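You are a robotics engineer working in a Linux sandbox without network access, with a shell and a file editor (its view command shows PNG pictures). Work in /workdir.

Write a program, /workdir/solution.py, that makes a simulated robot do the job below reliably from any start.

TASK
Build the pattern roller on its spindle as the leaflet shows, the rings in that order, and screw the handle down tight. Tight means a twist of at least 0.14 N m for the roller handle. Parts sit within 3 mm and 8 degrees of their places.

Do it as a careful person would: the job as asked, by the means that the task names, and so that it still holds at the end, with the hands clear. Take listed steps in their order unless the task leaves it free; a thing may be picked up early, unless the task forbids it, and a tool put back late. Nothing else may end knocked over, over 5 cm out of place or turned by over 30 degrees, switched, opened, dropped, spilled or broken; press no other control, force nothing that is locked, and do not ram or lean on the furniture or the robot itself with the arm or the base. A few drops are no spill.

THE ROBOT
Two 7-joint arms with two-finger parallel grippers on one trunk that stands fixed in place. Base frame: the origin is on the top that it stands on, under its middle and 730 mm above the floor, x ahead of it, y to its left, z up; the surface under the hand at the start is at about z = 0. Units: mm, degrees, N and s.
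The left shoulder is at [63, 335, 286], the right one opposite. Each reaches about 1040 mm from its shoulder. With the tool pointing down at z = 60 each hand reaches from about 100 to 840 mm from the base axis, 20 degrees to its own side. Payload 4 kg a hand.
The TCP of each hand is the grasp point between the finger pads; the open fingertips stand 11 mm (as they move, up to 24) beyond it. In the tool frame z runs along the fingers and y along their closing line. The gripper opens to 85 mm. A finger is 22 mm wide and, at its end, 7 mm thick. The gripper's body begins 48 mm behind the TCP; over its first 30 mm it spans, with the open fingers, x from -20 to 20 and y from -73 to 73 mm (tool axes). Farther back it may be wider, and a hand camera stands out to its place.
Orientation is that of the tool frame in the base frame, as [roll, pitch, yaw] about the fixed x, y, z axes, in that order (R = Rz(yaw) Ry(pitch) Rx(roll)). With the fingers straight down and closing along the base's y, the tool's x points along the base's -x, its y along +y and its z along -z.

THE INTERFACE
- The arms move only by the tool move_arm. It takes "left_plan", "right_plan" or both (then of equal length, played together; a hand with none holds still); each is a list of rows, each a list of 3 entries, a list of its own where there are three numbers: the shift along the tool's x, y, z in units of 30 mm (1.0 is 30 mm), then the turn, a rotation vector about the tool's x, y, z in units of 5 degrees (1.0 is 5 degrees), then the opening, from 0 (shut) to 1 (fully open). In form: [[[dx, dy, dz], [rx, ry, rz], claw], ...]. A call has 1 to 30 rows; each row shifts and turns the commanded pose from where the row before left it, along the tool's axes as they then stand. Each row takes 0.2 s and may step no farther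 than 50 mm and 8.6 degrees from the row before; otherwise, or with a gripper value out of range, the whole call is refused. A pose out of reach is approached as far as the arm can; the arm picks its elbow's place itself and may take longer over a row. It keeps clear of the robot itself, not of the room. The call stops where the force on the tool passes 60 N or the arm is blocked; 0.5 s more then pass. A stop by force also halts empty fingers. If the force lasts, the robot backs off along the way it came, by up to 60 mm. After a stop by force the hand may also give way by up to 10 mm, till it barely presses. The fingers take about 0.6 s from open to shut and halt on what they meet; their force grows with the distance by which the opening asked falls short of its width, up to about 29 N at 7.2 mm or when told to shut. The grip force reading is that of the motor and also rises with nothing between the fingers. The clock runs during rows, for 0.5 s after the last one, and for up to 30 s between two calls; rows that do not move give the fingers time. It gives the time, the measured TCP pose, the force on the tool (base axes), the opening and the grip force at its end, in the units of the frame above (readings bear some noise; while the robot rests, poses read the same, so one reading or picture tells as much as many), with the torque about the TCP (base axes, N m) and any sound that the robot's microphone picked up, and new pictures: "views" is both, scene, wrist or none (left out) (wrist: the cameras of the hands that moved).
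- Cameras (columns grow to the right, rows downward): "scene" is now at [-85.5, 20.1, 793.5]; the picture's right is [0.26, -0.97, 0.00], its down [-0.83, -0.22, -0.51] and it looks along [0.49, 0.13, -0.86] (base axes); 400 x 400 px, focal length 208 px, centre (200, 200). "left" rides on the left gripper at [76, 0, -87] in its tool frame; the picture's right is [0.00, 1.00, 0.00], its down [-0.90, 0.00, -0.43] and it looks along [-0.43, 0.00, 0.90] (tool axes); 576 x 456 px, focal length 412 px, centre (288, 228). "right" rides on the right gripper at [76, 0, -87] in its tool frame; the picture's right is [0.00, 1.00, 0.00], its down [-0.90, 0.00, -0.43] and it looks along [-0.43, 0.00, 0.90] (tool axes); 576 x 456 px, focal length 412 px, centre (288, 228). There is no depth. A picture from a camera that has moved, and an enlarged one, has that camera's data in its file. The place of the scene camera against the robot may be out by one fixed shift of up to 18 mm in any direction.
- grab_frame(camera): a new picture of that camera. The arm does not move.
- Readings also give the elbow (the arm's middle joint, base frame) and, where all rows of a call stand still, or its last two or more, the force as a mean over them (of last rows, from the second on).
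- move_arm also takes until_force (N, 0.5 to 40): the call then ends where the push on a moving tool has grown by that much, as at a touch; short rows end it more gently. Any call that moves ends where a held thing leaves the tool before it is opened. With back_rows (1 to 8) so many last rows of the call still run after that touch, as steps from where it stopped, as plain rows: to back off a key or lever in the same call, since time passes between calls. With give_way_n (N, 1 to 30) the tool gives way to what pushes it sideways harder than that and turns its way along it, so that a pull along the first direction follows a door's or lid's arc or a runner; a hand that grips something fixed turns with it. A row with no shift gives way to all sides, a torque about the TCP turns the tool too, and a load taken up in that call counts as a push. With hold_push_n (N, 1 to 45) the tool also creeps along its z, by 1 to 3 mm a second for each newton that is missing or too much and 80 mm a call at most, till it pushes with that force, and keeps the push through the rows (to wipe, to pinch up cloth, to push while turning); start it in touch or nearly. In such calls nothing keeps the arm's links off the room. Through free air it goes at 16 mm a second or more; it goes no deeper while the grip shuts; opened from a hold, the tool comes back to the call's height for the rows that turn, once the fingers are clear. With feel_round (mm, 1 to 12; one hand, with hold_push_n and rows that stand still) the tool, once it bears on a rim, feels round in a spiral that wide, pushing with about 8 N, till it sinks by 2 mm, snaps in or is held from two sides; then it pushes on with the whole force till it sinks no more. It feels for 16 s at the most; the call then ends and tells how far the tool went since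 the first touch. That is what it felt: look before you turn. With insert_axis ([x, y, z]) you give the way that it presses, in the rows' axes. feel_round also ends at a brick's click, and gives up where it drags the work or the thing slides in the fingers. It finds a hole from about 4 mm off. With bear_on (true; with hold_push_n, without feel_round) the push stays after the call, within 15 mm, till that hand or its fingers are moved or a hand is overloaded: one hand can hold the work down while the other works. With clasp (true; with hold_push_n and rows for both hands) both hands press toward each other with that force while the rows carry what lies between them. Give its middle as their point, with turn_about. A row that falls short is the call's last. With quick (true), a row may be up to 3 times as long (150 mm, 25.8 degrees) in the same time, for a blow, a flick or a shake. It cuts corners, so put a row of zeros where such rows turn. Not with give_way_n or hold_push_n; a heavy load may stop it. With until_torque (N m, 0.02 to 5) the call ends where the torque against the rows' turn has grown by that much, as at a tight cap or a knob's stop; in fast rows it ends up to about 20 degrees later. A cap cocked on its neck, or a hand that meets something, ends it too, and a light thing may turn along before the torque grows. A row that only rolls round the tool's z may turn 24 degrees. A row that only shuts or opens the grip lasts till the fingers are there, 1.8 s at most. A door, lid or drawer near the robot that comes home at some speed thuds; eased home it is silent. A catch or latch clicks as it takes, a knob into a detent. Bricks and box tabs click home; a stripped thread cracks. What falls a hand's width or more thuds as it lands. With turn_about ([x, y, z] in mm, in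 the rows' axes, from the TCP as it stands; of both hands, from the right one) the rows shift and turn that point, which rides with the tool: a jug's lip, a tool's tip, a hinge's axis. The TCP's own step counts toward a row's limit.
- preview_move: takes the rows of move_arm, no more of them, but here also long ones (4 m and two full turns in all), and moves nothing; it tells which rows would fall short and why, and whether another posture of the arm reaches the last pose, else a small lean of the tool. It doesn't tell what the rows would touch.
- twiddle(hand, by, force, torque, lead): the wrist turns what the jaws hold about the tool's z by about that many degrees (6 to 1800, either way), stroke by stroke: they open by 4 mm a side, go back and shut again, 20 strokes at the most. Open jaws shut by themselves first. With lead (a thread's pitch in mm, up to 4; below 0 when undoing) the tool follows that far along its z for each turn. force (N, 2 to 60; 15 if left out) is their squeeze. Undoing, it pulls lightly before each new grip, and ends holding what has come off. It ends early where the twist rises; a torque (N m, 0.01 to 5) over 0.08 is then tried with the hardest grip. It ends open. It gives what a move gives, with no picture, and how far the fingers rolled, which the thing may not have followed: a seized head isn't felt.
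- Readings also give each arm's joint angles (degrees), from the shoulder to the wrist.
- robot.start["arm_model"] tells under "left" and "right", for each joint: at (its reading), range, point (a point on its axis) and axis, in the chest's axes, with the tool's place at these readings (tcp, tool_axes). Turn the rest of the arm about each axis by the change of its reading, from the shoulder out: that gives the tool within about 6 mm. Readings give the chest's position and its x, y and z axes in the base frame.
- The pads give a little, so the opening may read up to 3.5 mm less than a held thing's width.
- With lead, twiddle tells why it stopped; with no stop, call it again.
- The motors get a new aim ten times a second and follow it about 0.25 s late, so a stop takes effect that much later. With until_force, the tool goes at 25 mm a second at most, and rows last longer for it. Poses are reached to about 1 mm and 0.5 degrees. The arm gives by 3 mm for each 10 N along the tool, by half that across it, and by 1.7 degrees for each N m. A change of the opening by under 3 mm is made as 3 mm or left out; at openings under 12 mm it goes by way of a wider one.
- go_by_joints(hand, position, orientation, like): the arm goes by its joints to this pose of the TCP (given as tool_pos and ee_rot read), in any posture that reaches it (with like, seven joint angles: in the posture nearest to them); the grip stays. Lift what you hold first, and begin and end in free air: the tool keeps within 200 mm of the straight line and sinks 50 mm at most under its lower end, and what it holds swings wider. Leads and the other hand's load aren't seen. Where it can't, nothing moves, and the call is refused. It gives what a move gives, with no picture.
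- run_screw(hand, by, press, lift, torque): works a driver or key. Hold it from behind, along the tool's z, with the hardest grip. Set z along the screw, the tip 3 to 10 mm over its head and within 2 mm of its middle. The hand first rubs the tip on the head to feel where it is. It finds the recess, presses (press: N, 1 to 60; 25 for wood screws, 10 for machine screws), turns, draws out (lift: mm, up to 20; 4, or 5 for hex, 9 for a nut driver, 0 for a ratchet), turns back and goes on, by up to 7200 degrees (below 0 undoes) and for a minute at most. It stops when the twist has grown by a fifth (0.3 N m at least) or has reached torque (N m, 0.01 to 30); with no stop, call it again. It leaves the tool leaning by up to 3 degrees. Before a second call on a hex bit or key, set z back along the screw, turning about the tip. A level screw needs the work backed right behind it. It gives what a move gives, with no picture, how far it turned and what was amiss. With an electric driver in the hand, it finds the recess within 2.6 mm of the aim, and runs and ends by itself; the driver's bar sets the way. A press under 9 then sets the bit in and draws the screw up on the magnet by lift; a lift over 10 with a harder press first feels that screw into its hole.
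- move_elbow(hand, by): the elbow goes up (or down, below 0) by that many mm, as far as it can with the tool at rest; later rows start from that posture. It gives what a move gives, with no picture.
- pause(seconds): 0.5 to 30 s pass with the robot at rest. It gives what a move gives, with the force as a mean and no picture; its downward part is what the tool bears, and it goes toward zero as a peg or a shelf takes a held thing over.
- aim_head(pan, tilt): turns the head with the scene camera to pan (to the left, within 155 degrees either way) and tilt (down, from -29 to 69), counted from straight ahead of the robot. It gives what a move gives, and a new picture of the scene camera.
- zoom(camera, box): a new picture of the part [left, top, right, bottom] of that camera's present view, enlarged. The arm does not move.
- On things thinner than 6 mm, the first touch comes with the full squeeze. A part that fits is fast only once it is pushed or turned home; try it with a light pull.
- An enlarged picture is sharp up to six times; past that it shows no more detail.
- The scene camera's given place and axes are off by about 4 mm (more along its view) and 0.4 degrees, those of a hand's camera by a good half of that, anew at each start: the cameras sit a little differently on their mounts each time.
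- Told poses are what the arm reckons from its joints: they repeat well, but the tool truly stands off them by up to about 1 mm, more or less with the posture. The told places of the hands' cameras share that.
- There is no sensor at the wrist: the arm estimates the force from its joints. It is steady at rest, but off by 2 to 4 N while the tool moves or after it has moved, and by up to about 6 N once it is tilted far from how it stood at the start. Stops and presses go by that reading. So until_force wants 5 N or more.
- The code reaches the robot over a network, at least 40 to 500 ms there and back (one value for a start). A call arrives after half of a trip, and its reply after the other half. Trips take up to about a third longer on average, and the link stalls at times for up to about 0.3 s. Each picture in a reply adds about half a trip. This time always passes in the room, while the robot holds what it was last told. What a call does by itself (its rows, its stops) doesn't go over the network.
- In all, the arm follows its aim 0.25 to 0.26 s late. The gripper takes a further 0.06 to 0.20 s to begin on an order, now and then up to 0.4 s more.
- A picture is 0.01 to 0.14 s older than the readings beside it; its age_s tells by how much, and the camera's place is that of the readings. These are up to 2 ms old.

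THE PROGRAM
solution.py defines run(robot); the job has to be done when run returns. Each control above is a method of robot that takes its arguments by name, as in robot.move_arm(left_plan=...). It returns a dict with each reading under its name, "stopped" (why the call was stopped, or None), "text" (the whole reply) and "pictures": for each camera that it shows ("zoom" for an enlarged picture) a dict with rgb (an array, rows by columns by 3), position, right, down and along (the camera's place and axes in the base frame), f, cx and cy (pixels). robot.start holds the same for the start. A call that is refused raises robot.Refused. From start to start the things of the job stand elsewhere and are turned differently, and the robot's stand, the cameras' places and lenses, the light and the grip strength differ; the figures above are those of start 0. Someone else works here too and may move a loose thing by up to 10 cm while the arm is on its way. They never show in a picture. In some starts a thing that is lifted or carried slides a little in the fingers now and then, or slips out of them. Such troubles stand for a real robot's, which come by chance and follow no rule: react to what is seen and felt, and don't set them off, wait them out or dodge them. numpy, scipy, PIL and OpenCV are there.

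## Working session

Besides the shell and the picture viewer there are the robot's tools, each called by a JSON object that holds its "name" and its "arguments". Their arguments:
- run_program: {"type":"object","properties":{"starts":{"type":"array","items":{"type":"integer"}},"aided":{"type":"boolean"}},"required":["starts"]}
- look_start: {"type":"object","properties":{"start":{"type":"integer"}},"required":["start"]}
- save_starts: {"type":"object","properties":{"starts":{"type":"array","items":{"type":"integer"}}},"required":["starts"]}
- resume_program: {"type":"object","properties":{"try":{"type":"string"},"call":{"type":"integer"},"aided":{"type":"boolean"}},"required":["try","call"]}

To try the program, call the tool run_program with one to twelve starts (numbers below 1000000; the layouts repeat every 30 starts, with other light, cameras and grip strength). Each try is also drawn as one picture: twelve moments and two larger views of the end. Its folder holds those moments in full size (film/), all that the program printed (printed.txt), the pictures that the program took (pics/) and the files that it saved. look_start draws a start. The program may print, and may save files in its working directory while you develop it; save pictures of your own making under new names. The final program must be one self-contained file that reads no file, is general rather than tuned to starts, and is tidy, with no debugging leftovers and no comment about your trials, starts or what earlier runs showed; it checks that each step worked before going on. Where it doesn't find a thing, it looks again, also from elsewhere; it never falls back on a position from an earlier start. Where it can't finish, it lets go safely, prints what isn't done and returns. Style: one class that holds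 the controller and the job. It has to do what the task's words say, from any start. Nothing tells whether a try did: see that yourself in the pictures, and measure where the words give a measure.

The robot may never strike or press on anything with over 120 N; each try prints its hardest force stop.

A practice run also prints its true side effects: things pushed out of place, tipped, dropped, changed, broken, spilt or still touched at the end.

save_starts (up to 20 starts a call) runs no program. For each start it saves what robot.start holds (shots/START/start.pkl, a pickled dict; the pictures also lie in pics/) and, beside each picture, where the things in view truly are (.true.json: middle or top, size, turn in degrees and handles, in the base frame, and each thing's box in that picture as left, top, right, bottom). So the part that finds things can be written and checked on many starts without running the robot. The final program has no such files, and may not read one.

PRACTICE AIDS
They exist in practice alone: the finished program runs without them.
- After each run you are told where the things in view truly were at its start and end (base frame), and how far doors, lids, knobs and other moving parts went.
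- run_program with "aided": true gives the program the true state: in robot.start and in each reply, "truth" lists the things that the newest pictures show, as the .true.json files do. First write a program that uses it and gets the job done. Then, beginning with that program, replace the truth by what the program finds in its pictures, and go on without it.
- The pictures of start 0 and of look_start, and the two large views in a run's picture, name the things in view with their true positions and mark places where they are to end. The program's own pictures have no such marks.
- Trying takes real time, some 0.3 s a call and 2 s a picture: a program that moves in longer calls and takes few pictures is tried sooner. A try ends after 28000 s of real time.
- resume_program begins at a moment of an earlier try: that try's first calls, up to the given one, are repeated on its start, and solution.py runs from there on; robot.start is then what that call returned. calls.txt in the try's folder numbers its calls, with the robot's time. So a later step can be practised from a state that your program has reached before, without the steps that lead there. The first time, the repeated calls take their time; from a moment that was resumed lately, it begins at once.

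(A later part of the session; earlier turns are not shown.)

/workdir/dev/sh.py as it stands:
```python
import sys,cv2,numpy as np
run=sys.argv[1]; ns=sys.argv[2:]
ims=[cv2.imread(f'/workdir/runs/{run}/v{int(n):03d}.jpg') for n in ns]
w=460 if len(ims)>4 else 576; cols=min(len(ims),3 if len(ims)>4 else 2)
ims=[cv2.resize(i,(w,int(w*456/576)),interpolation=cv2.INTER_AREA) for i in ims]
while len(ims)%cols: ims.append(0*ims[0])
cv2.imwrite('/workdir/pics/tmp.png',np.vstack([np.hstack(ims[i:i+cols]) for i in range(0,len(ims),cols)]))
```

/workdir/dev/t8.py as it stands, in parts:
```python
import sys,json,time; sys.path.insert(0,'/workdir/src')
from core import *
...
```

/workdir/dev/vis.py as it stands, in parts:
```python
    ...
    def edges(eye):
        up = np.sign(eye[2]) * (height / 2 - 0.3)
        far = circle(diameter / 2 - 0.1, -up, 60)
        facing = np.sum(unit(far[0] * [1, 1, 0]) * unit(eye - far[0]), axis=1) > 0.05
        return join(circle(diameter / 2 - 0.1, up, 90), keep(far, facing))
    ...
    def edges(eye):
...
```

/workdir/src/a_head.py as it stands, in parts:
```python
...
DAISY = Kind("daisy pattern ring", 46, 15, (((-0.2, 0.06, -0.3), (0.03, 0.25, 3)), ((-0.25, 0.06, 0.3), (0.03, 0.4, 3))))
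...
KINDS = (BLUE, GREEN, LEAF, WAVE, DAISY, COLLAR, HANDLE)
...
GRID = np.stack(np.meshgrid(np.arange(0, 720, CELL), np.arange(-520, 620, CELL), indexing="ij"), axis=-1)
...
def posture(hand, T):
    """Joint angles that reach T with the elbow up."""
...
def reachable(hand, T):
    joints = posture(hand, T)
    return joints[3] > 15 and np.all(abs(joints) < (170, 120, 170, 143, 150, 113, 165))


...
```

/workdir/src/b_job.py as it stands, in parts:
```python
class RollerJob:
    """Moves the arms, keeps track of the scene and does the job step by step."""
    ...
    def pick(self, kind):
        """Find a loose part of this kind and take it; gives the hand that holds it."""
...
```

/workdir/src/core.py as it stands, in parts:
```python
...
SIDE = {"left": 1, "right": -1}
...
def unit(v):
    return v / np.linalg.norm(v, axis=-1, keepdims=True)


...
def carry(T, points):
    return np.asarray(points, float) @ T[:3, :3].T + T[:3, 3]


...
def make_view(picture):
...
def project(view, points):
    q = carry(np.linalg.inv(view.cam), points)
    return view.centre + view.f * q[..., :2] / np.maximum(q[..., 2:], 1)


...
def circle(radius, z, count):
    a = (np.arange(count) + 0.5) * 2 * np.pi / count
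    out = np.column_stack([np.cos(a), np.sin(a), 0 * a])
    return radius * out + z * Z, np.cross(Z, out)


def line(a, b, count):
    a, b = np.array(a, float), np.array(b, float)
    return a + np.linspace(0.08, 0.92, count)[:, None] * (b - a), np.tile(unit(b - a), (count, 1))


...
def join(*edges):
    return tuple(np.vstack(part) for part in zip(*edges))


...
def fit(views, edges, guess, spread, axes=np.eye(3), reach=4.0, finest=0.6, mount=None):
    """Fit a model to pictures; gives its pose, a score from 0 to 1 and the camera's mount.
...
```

View /workdir/pics/tmp.png

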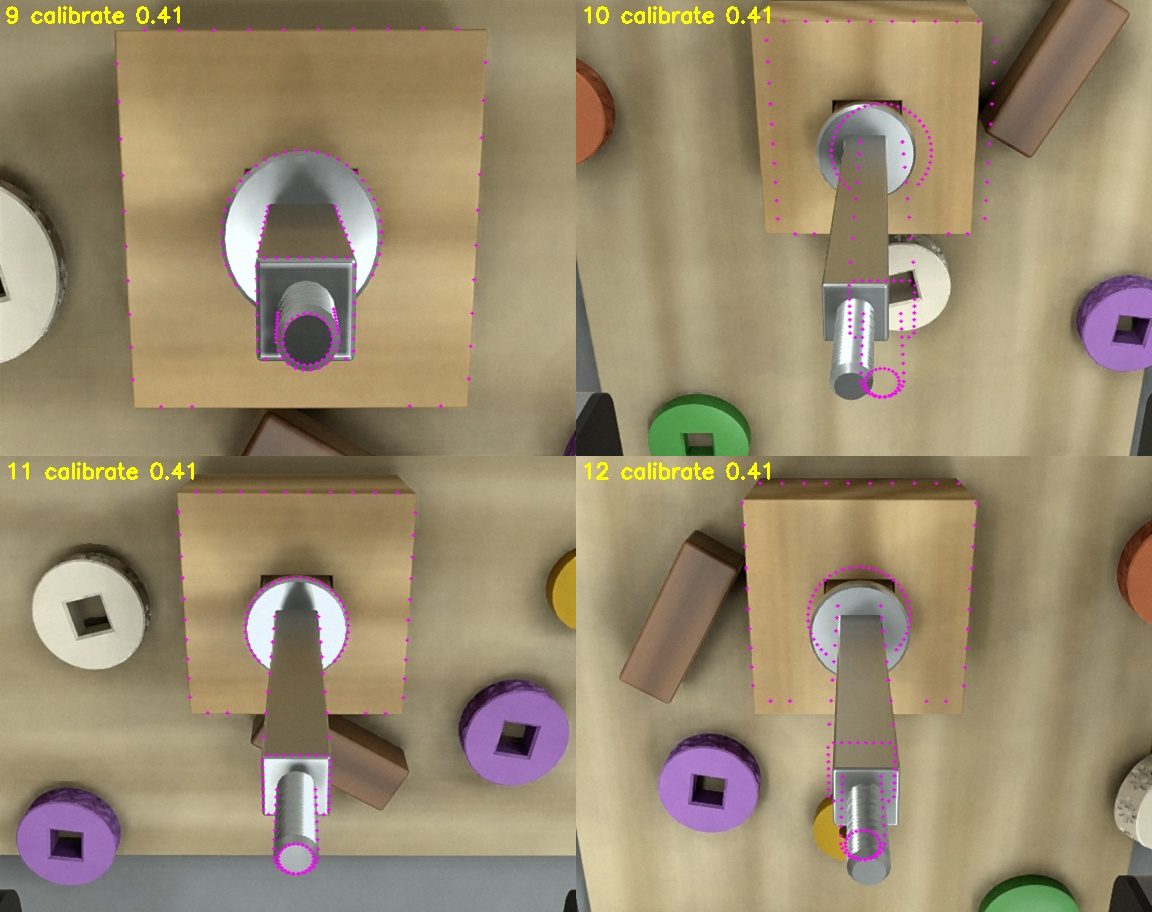

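```bash
cd /workdir && cat > dev/rv.py <<'E'
import sys,glob,pickle,re; sys.path.insert(0,'/workdir/src')
import core; from core import *
np.set_printoptions(precision=2,suppress=True,linewidth=200)
def load(run,n):
    d=pickle.load(open(f'/workdir/runs/{run}/v{n:03d}.pkl','rb')); p=dict(d['pic']); p['rgb']=cv2.imdecode(p['rgb'],1)
    v=make_view(p); v.cam=d['cam']; v.wood=d['wood']; v.d=d; v.rgb=p['rgb']; v.name=f'{run[4:]}:{n}'; return v
def entries(pat,rx):
    for f in sorted(glob.glob(f'/workdir/runs/{pat}/log.txt')):
        for l in open(f):
            m=re.search(r'fit (\w+) \[([\d, ]+)\]',l)
            if m and re.search(rx,l): yield f.split('/')[-2],m[1],[int(x) for x in m[2].split(',')],l
def truth(v,name,near=None):
    c=[t for t in v.d['truth'] or [] if name in t['name']]
    return min(c,key=lambda t:0 if near is None else np.linalg.norm(near-t['centre'])) if c else None
def draw(v,edges,T,txt=''):
    img=v.rgb[:,:,::-1].copy()
    for u in project(v,carry(T,edges(carry(np.linalg.inv(T),v.cam[:3,3]))[0])): cv2.circle(img,tuple(np.round(np.clip(u,-999,999)*16).astype(int)),18,(255,0,255),-1,cv2.LINE_AA,4)
    cv2.putText(img,v.name+' '+txt,(5,22),0,.7,(0,255,255),2); return img
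def sheet(ims,cols=3,w=460):
    ims=[cv2.resize(i,(w,int(w*456/576)),interpolation=cv2.INTER_AREA) for i in ims]
    while len(ims)%cols: ims.append(0*ims[0])
    cv2.imwrite('/workdir/pics/tmp.png',np.vstack([np.hstack(ims[i:i+cols]) for i in range(0,len(ims),cols)]))
E
cat > dev/c1.py <<'E'
from rv import *
data=[]
for run,tag,ns,l in entries('02[1]_*','truth roller'):
    vs=[load(run,n) for n in ns]; T=vs[0].d['T']; t=truth(vs[0],'handle')
    if t is None: continue
    if tag=='in_hand':
        h=min(SIDE,key=lambda h:np.linalg.norm(vs[0].d['tool'][h][:3,3]-vs[0].cam[:3,3])); P=np.linalg.inv(vs[0].d['tool'][h])@T
        tag='taker' if abs(P[2,2])>.7 else 'giver'
    data.append((tag,vs,T,np.array(t['centre'])))
def hedges(w,hh,r):
    def f(eye):
        half=np.array([w/2,w/2,hh/2])-r; found=[]
        for axis,signs in product(range(3),product((-1,1),repeat=2)):
            along,corner=np.eye(3)[axis],np.insert(signs,axis,0); sight=eye-corner*half
            for side in (-1,1):
                out=unit(side*unit(np.cross(along,sight))+r*sight/(sight@sight))
                if np.all(np.delete(out*corner,axis)>0):
                    m=corner*half+r*out; found.append(line(m-half*along,m+half*along,int(half[axis])+4))
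        return join(*found)
    return f
for w,hh,r in ((24,68,2),(24,68,3),(23.6,67.6,2),(23.6,67.6,2.5),(23.4,67.4,1.5),(23.6,67,2)):
    res={}
    for tag,vs,T,c in data:
        F,s,_=fit(vs,hedges(w,hh,r),T,(5,5,5,5,5,5),reach=2)
        res.setdefault(tag,[]).append(np.r_[vs[0].cam[:3,:3].T@(F[:3,3]-c),s])
    print(w,hh,r,*[f'\n   {k} n={len(x)} mean {np.mean(x,0)} sd {np.std(x,0)[:3]}' for k,x in res.items()])
E
cd dev && python3 c1.py; cd ..; grep "track_spindle" runs/021_start84/log.txt | sed -n '9,12p' | cut -c1-60
```

```text
24 68 2 
   on_spindle n=34 mean [ 0.83  3.16 -2.63  0.75] sd [12.26 17.81 22.93] 
   locate n=17 mean [-0.1   0.37  1.01  0.61] sd [0.94 0.71 1.65] 
   giver n=13 mean [-0.07 -0.11  2.09  0.75] sd [0.55 0.66 0.61] 
   taker n=13 mean [0.02 0.3  2.97 0.78] sd [0.65 0.65 0.73]
24 68 3 
   on_spindle n=34 mean [ 0.79  2.46 -5.8   0.75] sd [12.28 17.82 22.06] 
   locate n=17 mean [-0.14  0.69 -0.06  0.63] sd [0.95 0.7  1.26] 
   giver n=13 mean [-0.07 -0.3   0.83  0.74] sd [0.55 0.66 0.63] 
   taker n=13 mean [0.02 0.11 1.34 0.77] sd [0.65 0.65 0.8 ]
23.6 67.6 2 
   on_spindle n=34 mean [ 0.84  2.36 -5.97  0.75] sd [12.48 17.82 21.85] 
   locate n=17 mean [-0.14  0.81 -0.53  0.64] sd [0.92 0.7  0.95] 
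   giver n=13 mean [-0.06 -0.27  0.39  0.76] sd [0.56 0.66 0.62] 
   taker n=13 mean [ 0.01 -0.04  0.74  0.78] sd [0.65 0.66 0.7 ]
23.6 67.6 2.5 
   on_spindle n=34 mean [ 0.81  2.02 -7.64  0.76] sd [12.52 17.99 21.48] 
   locate n=17 mean [-0.15  0.91 -0.77  0.64] sd [0.93 0.69 1.17] 
   giver n=13 mean [-0.06 -0.36 -0.25  0.76] sd [0.56 0.66 0.63] 
   taker n=13 mean [ 0.01 -0.13 -0.08  0.77] sd [0.65 0.66 0.73]
23.4 67.4 1.5 
   on_spindle n=34 mean [ 0.85  2.34 -6.08  0.75] sd [12.47 17.96 21.92] 
   locate n=17 mean [-0.13  0.86 -0.63  0.64] sd [0.92 0.75 1.02] 
   giver n=13 mean [-0.06 -0.25  0.16  0.77] sd [0.56 0.67 0.61] 
   taker n=13 mean [ 0.01 -0.11  0.42  0.78] sd [0.65 0.67 0.65]
23.6 67 2 
   on_spindle n=34 mean [ 0.84  2.36 -6.22  0.75] sd [12.49 17.83 21.84] 
   locate n=17 mean [-0.13  0.98 -0.93  0.63] sd [0.91 0.69 1.39] 
   giver n=13 mean [-0.06 -0.49  0.09  0.75] sd [0.56 0.66 0.61] 
   taker n=13 mean [ 0.01 -0.02  0.54  0.78] sd [0.65 0.65 0.68]
 511.3   fit track_spindle [74] 0.35 [341.81  22.92   0.  ] 
 511.3   fit track_spindle [74] 0.44 [334.39  27.11   0.01] 
 525.5   fit track_spindle [76] 0.39 [335.18  27.9    0.01] 
 525.5   fit track_spindle [76] 0.48 [341.86  23.46  -0.  ] 
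```

```bash
cd /workdir && python3 dev/sh.py 021_start84 73 74 75 76 85 87; awk '$1>505 && $1<540' runs/021_start84/log.txt | cut -c1-150
```

```text
 511.3   fit in_hand [73] 0.75 [290.34  43.51 274.94] lean 0.8 truth brass  d=[-0.66 -0.49 -0.06] tilt 1 yaw 145.0
 511.3 in_hand [  -0.05   -0.06   19.84 -172.68  -19.5   -21.5 ]
 511.3   fit track_spindle [74] 0.35 [341.81  22.92   0.  ] lean 0.1 
 511.3   fit track_spindle [74] 0.44 [334.39  27.11   0.01] lean 0.1 
 511.3 plan_threading [ 329.04   31.61   23.57 -179.99  -20.77  -40.64] 204
 521.6 align miss [0.06 0.39 0.03] [ 0.11 -0.17 -0.04] [0.5, -0.6, -1.3]
 523.1 note {'stopped': 'stopped in row 4 (left hand): the force on the tool changed by as much as was asked; the c'}
 523.1 lower 25.0 True [328.9  31.5 248.7] err [0. 0. 0.] z 248.7 F [1.4, -2.5, 0.9] gap 32.7
 524.1 plan_threading [ 329.04   31.61   23.57 -179.99  -20.77  -40.64] 204
 525.5   fit in_hand [75] 0.76 [292.53  63.54 274.19] lean 0.4 truth brass  d=[-0.47 -0.46  0.19] tilt 0 yaw 125.0
 525.5 in_hand [  -0.37    0.02   20.39 -172.77  -19.03  -21.44]
 525.5   fit track_spindle [76] 0.39 [335.18  27.9    0.01] lean 0.2 
 525.5   fit track_spindle [76] 0.48 [341.86  23.46  -0.  ] lean 0.1 
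 525.5 plan_threading [336.78  27.88  24.25 179.9  -20.3  -40.58] 204
 531.9 align miss [ 0.22  0.02 -0.45] [-0.08 -0.1  -0.08] [1.7, -3.0, -0.7]
 534.2 lower 24.5 False [336.9  27.2 228.9] err [ 0.39 -0.58  0.01] z 228.9 F [2.6, -0.9, -1.9] gap 32.7
 535.6 grip 44.0 tq 0.06 err [ 0.39 -0.58  0.01] z 228.9 F [2.4, -1.2, -1.3] gap 44.5
 539.7   fit on_spindle [77] 0.83 [342.32  23.78 206.97] lean 0.2 truth brass  d=[-0.68 -1.22  1.97] tilt 0 yaw 125.0
 539.7   colour 0.66
 539.7 add_ring ==== done brass collar
 539.7 #### step 10 setting the handle on call 324
```

View /workdir/pics/tmp.png

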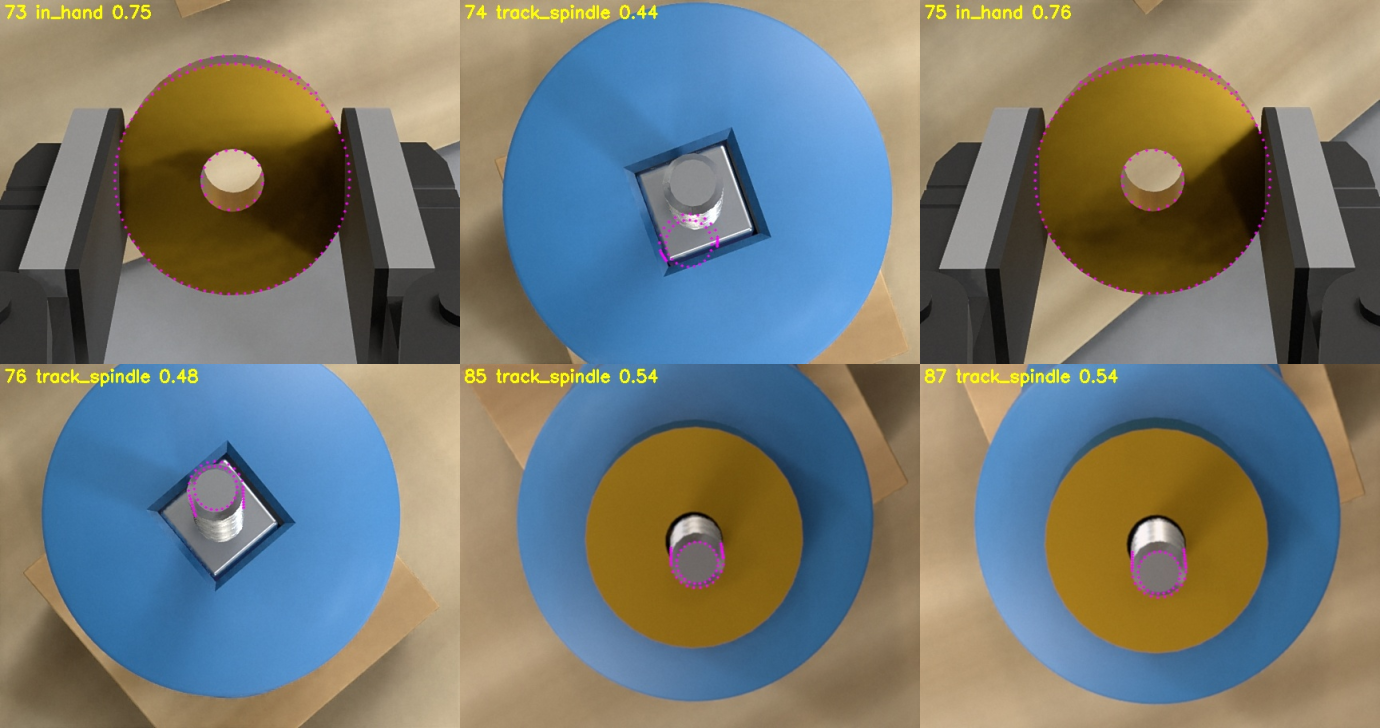

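```bash
cd /workdir && cat > dev/c2.py <<'E'
from rv import *
d,c=pickle.load(open('/workdir/runs/021_start62/state03.pkl','rb'))
J=RollerJob.__new__(RollerJob); J.__dict__.update(d); J.stack=[KINDS[i] for i in J.stack]; J.plans={k:np.unpackbits(p)[:GRID[...,0].size].reshape(GRID.shape[:2])>0 for k,p in zip(KINDS,J.plans)}
print(J.out,{k:v for k,v in J.readings.items() if 'joint ang' in k or 'pos' in k or 'rot' in k or 'elbow' in k})
def tr(hand,goal,alone=True): print(hand,goal,posture(hand,goal),reachable(hand,goal)); sys.exit()
J.travel=tr; J.pick(DAISY)
E
cd dev; python3 c2.py; cd ..; sed -n '94,102p' runs/021_start62/calls.txt; grep -A7 -m1 '!!' runs/021_start62/log.txt | cut -c1-150; echo; grep -h "fit on_spindle" runs/021_*/log.txt | grep -o "truth.*d=\[.*\]" | sed 's/[][=]/ /g' | awk '{k=$2; z=$NF; if(z<8&&z>-8){n[k]++; s[k]+=z; q[k]+=z*z; if(z>mx[k])mx[k]=z; if(z<mn[k])mn[k]=z}} END{for(k in n)print k,n[k],s[k]/n[k],sqrt(q[k]/n[k]),mn[k],mx[k]}'; grep -c "OFF" runs/021_*/log.txt | tr '\n' ' '; grep -h " lower .* True" runs/021_*/log.txt | cut -c1-100
```

```text
{'left'} {'left_tool_pos': [369.7, 58.4, 310.4], 'left_ee_rot': [179.9, 0.1, -68.5], 'left_joint angles': [41.9, 14.6, 1.2, 88.8, -0.4, 76.7, 27.9], 'left_elbow': [142.9, 263.0, 692.8], 'right_tool_pos': [240.2, -470.0, 419.8], 'right_ee_rot': [-180.0, -0.1, -6.1], 'right_joint angles': [-36.4, -11.7, 1.4, 96.0, 0.2, 95.6, 31.6], 'right_elbow': [-11.9, -284.2, 698.0], 'chest position': [-0.0, 0.1, 286.0]}
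right [[ -0.29   0.96   0.    66.43]
 [  0.96   0.29   0.   301.46]
 [  0.     0.    -1.   310.  ]
 [  0.     0.     0.     1.  ]] [ 89.42  50.33   0.    27.72  -0.   101.95  17.61] True
94 177.3 s move_arm
95 179.6 s go_by_joints
96 179.8 s zoom
97 184.5 s go_by_joints
98 185.8 s move_arm
99 187.2 s move_arm
100 188.6 s move_arm
101 190.0 s move_arm
102 191.4 s move_arm
 184.5 !! travel Refused('it found no way there; nothing moved')
 185.8 grip 85 tq 0.06 err [ 0.2  0.  -0.2] z 419.8 F [-0.1, 0.5, 0.0] gap 85.0
 185.8 free right
 185.8 !! travel Refused('it found no way there; nothing moved')
 187.2 grip 85 tq 0.07 err [ 0.2  0.  -0.2] z 419.8 F [-0.4, 0.4, -0.1] gap 85.0
 187.2 free right
 187.2 !! travel Refused('it found no way there; nothing moved')
 188.6 grip 85 tq 0.07 err [ 0.2  0.  -0.2] z 419.8 F [-0.3, 0.5, 0.1] gap 85.0

runs/021_start62/log.txt:0 runs/021_start67/log.txt:0 runs/021_start70/log.txt:0 runs/021_start71/log.txt:0 runs/021_start72/log.txt:0 runs/021_start73/log.txt:0 runs/021_start74/log.txt:0 runs/021_start80/log.txt:0 runs/021_start81/log.txt:0 runs/021_start82/log.txt:0 runs/021_start83/log.txt:0 runs/021_start84/log.txt:0  180.4 lower 99.8 True [350.4 -37.5 214.2] err [0. 0. 0.] z 214.2 F [3.2, 1.1, 1.4] gap 45.6
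 648.1 lower 15.4 True [294.5 -74.1 288.8] err [0. 0. 0.] z 288.8 F [-2.6, -2.5, 0.7] gap 23.9
 523.1 lower 25.0 True [328.9  31.5 248.7] err [0. 0. 0.] z 248.7 F [1.4, -2.5, 0.9] gap 32.7
 606.5 lower 15.0 True [337.   26.9 298.2] err [0. 0. 0.] z 298.2 F [-0.5, 0.3, 1.3] gap 23.9sed: -e expression #1, char 11: unterminated 's' command
```

```bash
cd /workdir && cat > dev/st.py <<'E'
import sys,glob,re,numpy as np
np.set_printoptions(precision=2,suppress=True)
R={}
for f in sorted(glob.glob(f'/workdir/runs/{sys.argv[1]}*/log.txt')):
    for l in open(f):
        m=re.search(r'fit (\w+) \[([\d, ]+)\] ([\d.]+) ',l)
        if not m: continue
        t=re.search(r'truth (\w+).*d=\[(.*?)\]',l); d=[float(x) for x in t[2].split()] if t else [np.nan]*3
        if m[1]=='on_spindle' and abs(d[2])>8: d=[np.nan]*3
        R.setdefault((m[1],t[1] if t and m[1] not in('on_spindle',) else ''),[]).append((float(m[3]),*d,f.split('/')[-2][9:]+':'+m[2]))
for k,v in sorted(R.items()):
    a=np.array([x[:4] for x in v]); o=np.argsort(a[:,0])[:3]; e=np.nan_to_num(np.abs(a[:,1:]).max(1))
    print(k,len(v),'score med %.2f'%np.median(a[:,0]),'low',*['%.2f(%s)'%(v[i][0],v[i][4]) for i in o],*([] if np.isnan(a[:,1]).all() else ['d',np.nanmean(a[:,1:],0),np.nanstd(a[:,1:],0),'worst %.1f(%s)'%(e.max(),v[e.argmax()][4])]))
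E
python3 dev/st.py 021; grep -h "  colour" runs/021_*/log.txt | awk '{print $3}' | sort -n | head -12 | tr '\n' ' '; grep -l "lower 99.8 True" runs/021*/log.txt; grep -h -B7 -A6 "lower 99.8 True" runs/021*/log.txt | cut -c1-170
```

```text
('calibrate', '') 72 score med 0.60 low 0.41(70:19, 20, 21, 22) 0.41(70:9, 10, 11, 12) 0.41(70:49, 50, 51, 52)
('find_board', '') 18 score med 0.40 low 0.22(70:13, 14) 0.23(70:3, 4) 0.23(70:43, 44)
('grasp', '') 112 score med 0.75 low 0.43(73:16) 0.52(81:77) 0.58(82:79)
('in_hand', 'blue') 21 score med 0.74 low 0.55(73:17) 0.68(84:17) 0.69(72:17) d [-0.12  0.12 -0.57] [0.66 0.69 0.43] worst 1.5(84:66)
('in_hand', 'brass') 11 score med 0.78 low 0.75(84:73) 0.76(84:75) 0.77(71:78) d [0.08 0.16 0.47] [0.56 0.67 0.34] worst 1.4(74:80)
('in_hand', 'daisy') 20 score med 0.58 low 0.50(84:52) 0.51(72:52) 0.53(84:31) d [-0.58 -0.03 -1.31] [0.93 0.72 0.47] worst 2.7(84:52)
('in_hand', 'leaf') 21 score med 0.72 low 0.65(83:45) 0.66(67:24) 0.68(80:45) d [-0.1  -0.18 -0.83] [0.87 0.87 0.52] worst 1.9(71:24)
('in_hand', 'roller') 26 score med 0.77 low 0.72(84:82) 0.73(67:98) 0.73(72:94) d [ 0.28 -0.34 -2.01] [1.04 1.31 0.88] worst 3.5(84:86)
('in_hand', 'wave') 20 score med 0.70 low 0.64(84:38) 0.67(67:65) 0.67(80:38) d [-0.21  0.49 -0.92] [0.81 0.81 0.57] worst 2.4(81:64)
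('locate', 'blue') 22 score med 0.75 low 0.65(72:14, 15) 0.68(67:14, 15) 0.69(80:14, 15) d [0.08 0.01 0.83] [0.93 0.69 0.74] worst 3.0(82:14, 15)
('locate', 'brass') 10 score med 0.76 low 0.58(81:75, 76) 0.75(72:70, 71) 0.75(83:70, 71) d [0.04 0.44 1.1 ] [0.82 0.99 1.22] worst 2.7(67:76, 77)
('locate', 'daisy') 22 score med 0.67 low 0.58(84:49, 50) 0.60(84:28, 29) 0.62(72:28, 29) d [0.08 0.19 0.91] [0.98 0.73 0.76] worst 2.9(82:49, 50)
('locate', 'leaf') 23 score med 0.72 low 0.56(83:42, 43) 0.65(71:21, 22) 0.66(72:42, 43) d [-0.1  -0.11  0.64] [0.92 0.8  0.79] worst 2.3(72:42, 43)
('locate', 'roller') 17 score med 0.63 low 0.49(82:77, 78) 0.52(72:77, 78) 0.58(80:77, 78) d [ 0.08  0.61 -0.57] [0.94 0.93 1.06] worst 3.0(72:77, 78)
('locate', 'wave') 20 score med 0.72 low 0.62(84:35, 36) 0.67(84:56, 57) 0.69(83:35, 36) d [-0.02  0.21  0.59] [1.03 0.68 0.83] worst 2.6(82:56, 57)
('on_spindle', '') 129 score med 0.65 low 0.21(67:32) 0.21(71:31) 0.22(73:45) d [-0.17  0.31  0.12] [1.01 0.98 1.3 ] worst 3.8(84:97)
('track_spindle', '') 106 score med 0.64 low 0.35(84:74) 0.39(84:76) 0.44(84:74)
-0.02 -0.01 0.00 0.00 0.08 0.15 0.15 0.16 0.21 0.23 0.24 0.26 runs/021_start72/log.txt
 171.7 in_hand [  4.55   0.51  23.03 167.92 -27.38  24.73]
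 171.7   fit track_spindle [25] 0.72 [344.54 -23.51   0.  ] lean 0.2 
 171.7 plan_threading [350.08 -37.87  25.23 179.88 -29.77 113.16] 102
 175.7 align miss [ 0.22 -0.03  0.27] [-0.01  0.03 -0.3 ] [3.8, 0.0, 1.6]
 177.7 lower 28.0 False [349.9 -38.  226.7] err [-0.25  0.34 -0.06] z 226.7 F [1.8, -0.5, 2.6] gap 45.6
 178.7 align miss [-0.08 -0.13  0.77] [-0.01  0.03 -0.3 ] [1.9, -0.4, 2.7]
 180.4 note {'stopped': 'stopped in row 6 (right hand): the force on the tool changed by as much as was asked; the '}
 180.4 lower 99.8 True [350.4 -37.5 214.2] err [0. 0. 0.] z 214.2 F [3.2, 1.1, 1.4] gap 45.6
 181.6 grip 56.0 tq 0.2 err [ 0.1  0.  -0.1] z 214.1 F [3.3, 1.4, 0.9] gap 56.5
 185.2   fit on_spindle [26] 0.62 [344.4  -23.16 107.47] lean 1.6 truth leaf p d=[ 1.4   1.84 -1.53] tilt 0 yaw 91.0
 185.2   colour 0.81
 185.2 add_ring ==== done leaf pattern ring
 185.2 #### step 3 daisy pattern ring call 97
 189.1   fit locate [28, 29] 0.62 [250.82  69.96  21.28] lean 1.0 truth daisy  d=[0.82 1.96 1.28] tilt 0 yaw 7.0
```

```bash
cd /workdir/dev && cat > sh2.py <<'E'
import sys,cv2,numpy as np,glob
ims=[]
for a in sys.argv[2:]:
    s,n=a.split(':'); f=glob.glob(f'/workdir/runs/{sys.argv[1]}_start{s}/v{int(n):03d}.jpg')[0]; i=cv2.imread(f); cv2.putText(i,s,(5,50),0,.7,(0,255,255),2); ims.append(i)
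w=440 if len(ims)>4 else 560; cols=min(len(ims),3 if len(ims)>4 else 2)
ims=[cv2.resize(i,(w,int(w*456/576)),interpolation=cv2.INTER_AREA) for i in ims]
while len(ims)%cols: ims.append(0*ims[0])
cv2.imwrite('/workdir/pics/tmp.png',np.vstack([np.hstack(ims[i:i+cols]) for i in range(0,len(ims),cols)]))
E
python3 sh2.py 021 73:16 73:17 82:77 72:77 84:52 81:77
```

```text
(no output)
```

View /workdir/pics/tmp.png

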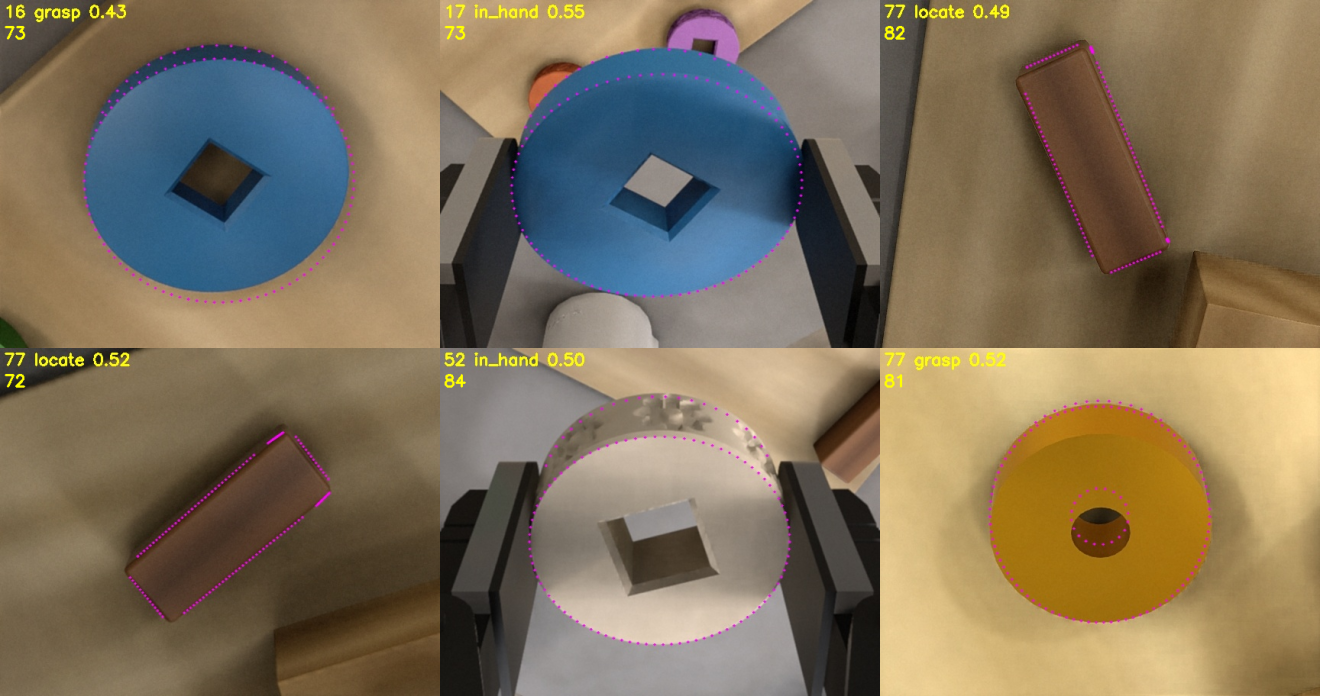

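```bash
cd /workdir && grep -A5 "locate \[14, 15\]" runs/021_start73/log.txt | cut -c1-200; grep -A8 "locate \[75, 76\]" runs/021_start81/log.txt | cut -c1-200; for s in 82 72; do grep -A3 "locate \[77, 78\]" runs/021_start$s/log.txt | cut -c1-200; done; echo; grep -h "fit locate" runs/021*/log.txt | grep -v roller | sed 's/.*lean \([0-9.]*\) truth \(.....\).*tilt \([0-9]*\).*/\2 \1 \3/' | awk '{l=$(NF-1); t=$NF; if (t>90) t=180-t; d=l-t; if (d<0) d=-d; if (d>2.5) printf "%s %s/%s; ", $1,l,t}'; cd dev; python3 sh2.py 021 73:14 73:15 81:75 81:76 72:78 82:78
```

```text
  99.5   fit locate [14, 15] 0.74 [ 338.52 -153.32   16.8 ] lean 6.6 truth blue g d=[-1.48 -0.32 -0.2 ] tilt 0 yaw -166.0
  99.5   colour 0.91
  99.5 plan_grasp blue guide ring right [ 338.93 -155.64   35.99  175.86    5.13 -130.17] 58.0 72.0 part in tool [  0.     0.    15.82 180.     0.   -40.  ] room [ 4.37 19.08]
 108.9   fit grasp [16] 0.43 [ 337.98 -153.66   20.13   -0.69    5.44  -89.97] shift [-0.98  0.16 -0.15] 
 113.1 guarded err [ 0.45 -0.22 -0.84] z 35.0 F [-2.1, -0.4, -0.4] gap 72.0
 115.5 grip 0 tq -0.17 err [ 0.35 -0.02 -0.44] z 35.4 F [-1.9, -0.6, -0.2] gap 57.9
 500.2   fit locate [75, 76] 0.58 [374.65  36.28  15.23] lean 18.0 truth brass  d=[-0.35  2.28 -1.77] tilt 0 yaw 95.0
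 500.2   colour 0.26
 500.2 plan_grasp brass collar right [ 373.82   33.18   38.08  178.85    7.91 -113.41] 34.0 42.0 part in tool [  0.     0.    23.08 176.55  -9.39  20.28] room [2.08 5.26]
 514.6   fit grasp [77] 0.52 [ 374.03   34.54   15.5    -8.41   18.73 -134.84] shift [-0.63 -1.74  0.27] 
 518.2 guarded err [-0.19  0.36  0.04] z 38.4 F [0.3, 0.5, 2.5] gap 42.3
 520.3 grip 0 tq 0.22 err [-0.29  0.26 -0.06] z 38.3 F [0.2, 0.3, 2.4] gap 33.9
 530.3   fit in_hand [78] 0.83 [297.43 109.64 282.08] lean 20.0 truth brass  d=[-0.57  0.64  1.08] tilt 20 yaw -130.0
 530.3 in_hand [   0.11   -0.43   20.53 -177.16    6.96   20.07]
 530.3   fit track_spindle [79] 0.58 [341.64 124.75   0.  ] lean 0.1 
 497.8   fit locate [77, 78] 0.49 [422.19  11.75  22.16] lean 77.1 truth roller d=[-0.81  2.75 -1.84] tilt 90 yaw -56.0
 497.8   colour 0.59
 497.8 plan_grasp roller handle left [ 414.39   21.28   40.17 -176.61   12.92  -54.78] 24.0 38.0 part in tool [ 16.     0.    14.83   0.   -90.     0.  ] room [ 2.17 11.14]
 505.6   fit grasp [79] 0.58 [422.29  11.26  22.04  -9.31  77.9  116.24] shift [ 0.1  -0.49 -0.12] 
 502.9   fit locate [77, 78] 0.52 [423.35  19.37  21.  ] lean 74.7 truth roller d=[-1.65  1.37 -3.  ] tilt 90 yaw 113.0
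 502.9   colour 0.59
 502.9 plan_grasp roller handle left [ 436.18   -3.27   42.6  -170.94   -4.45  111.26] 24.0 32.0 part in tool [ 24.     0.    23.83   0.   -70.   180.  ] room [3.22 5.69]
 514.8   fit grasp [79] 0.62 [424.7   16.47  20.9  149.53  72.58 -98.07] shift [ 1.36 -2.9  -0.1 ] 

blue 3.2/0; blue 6.6/0; blue 2.9/0; daisy 3.0/0; brass 18.0/0; leaf 33.6/31; blue 9.0/0; daisy 2.6/0; wave 2.6/0; blue 3.5/0; 
```

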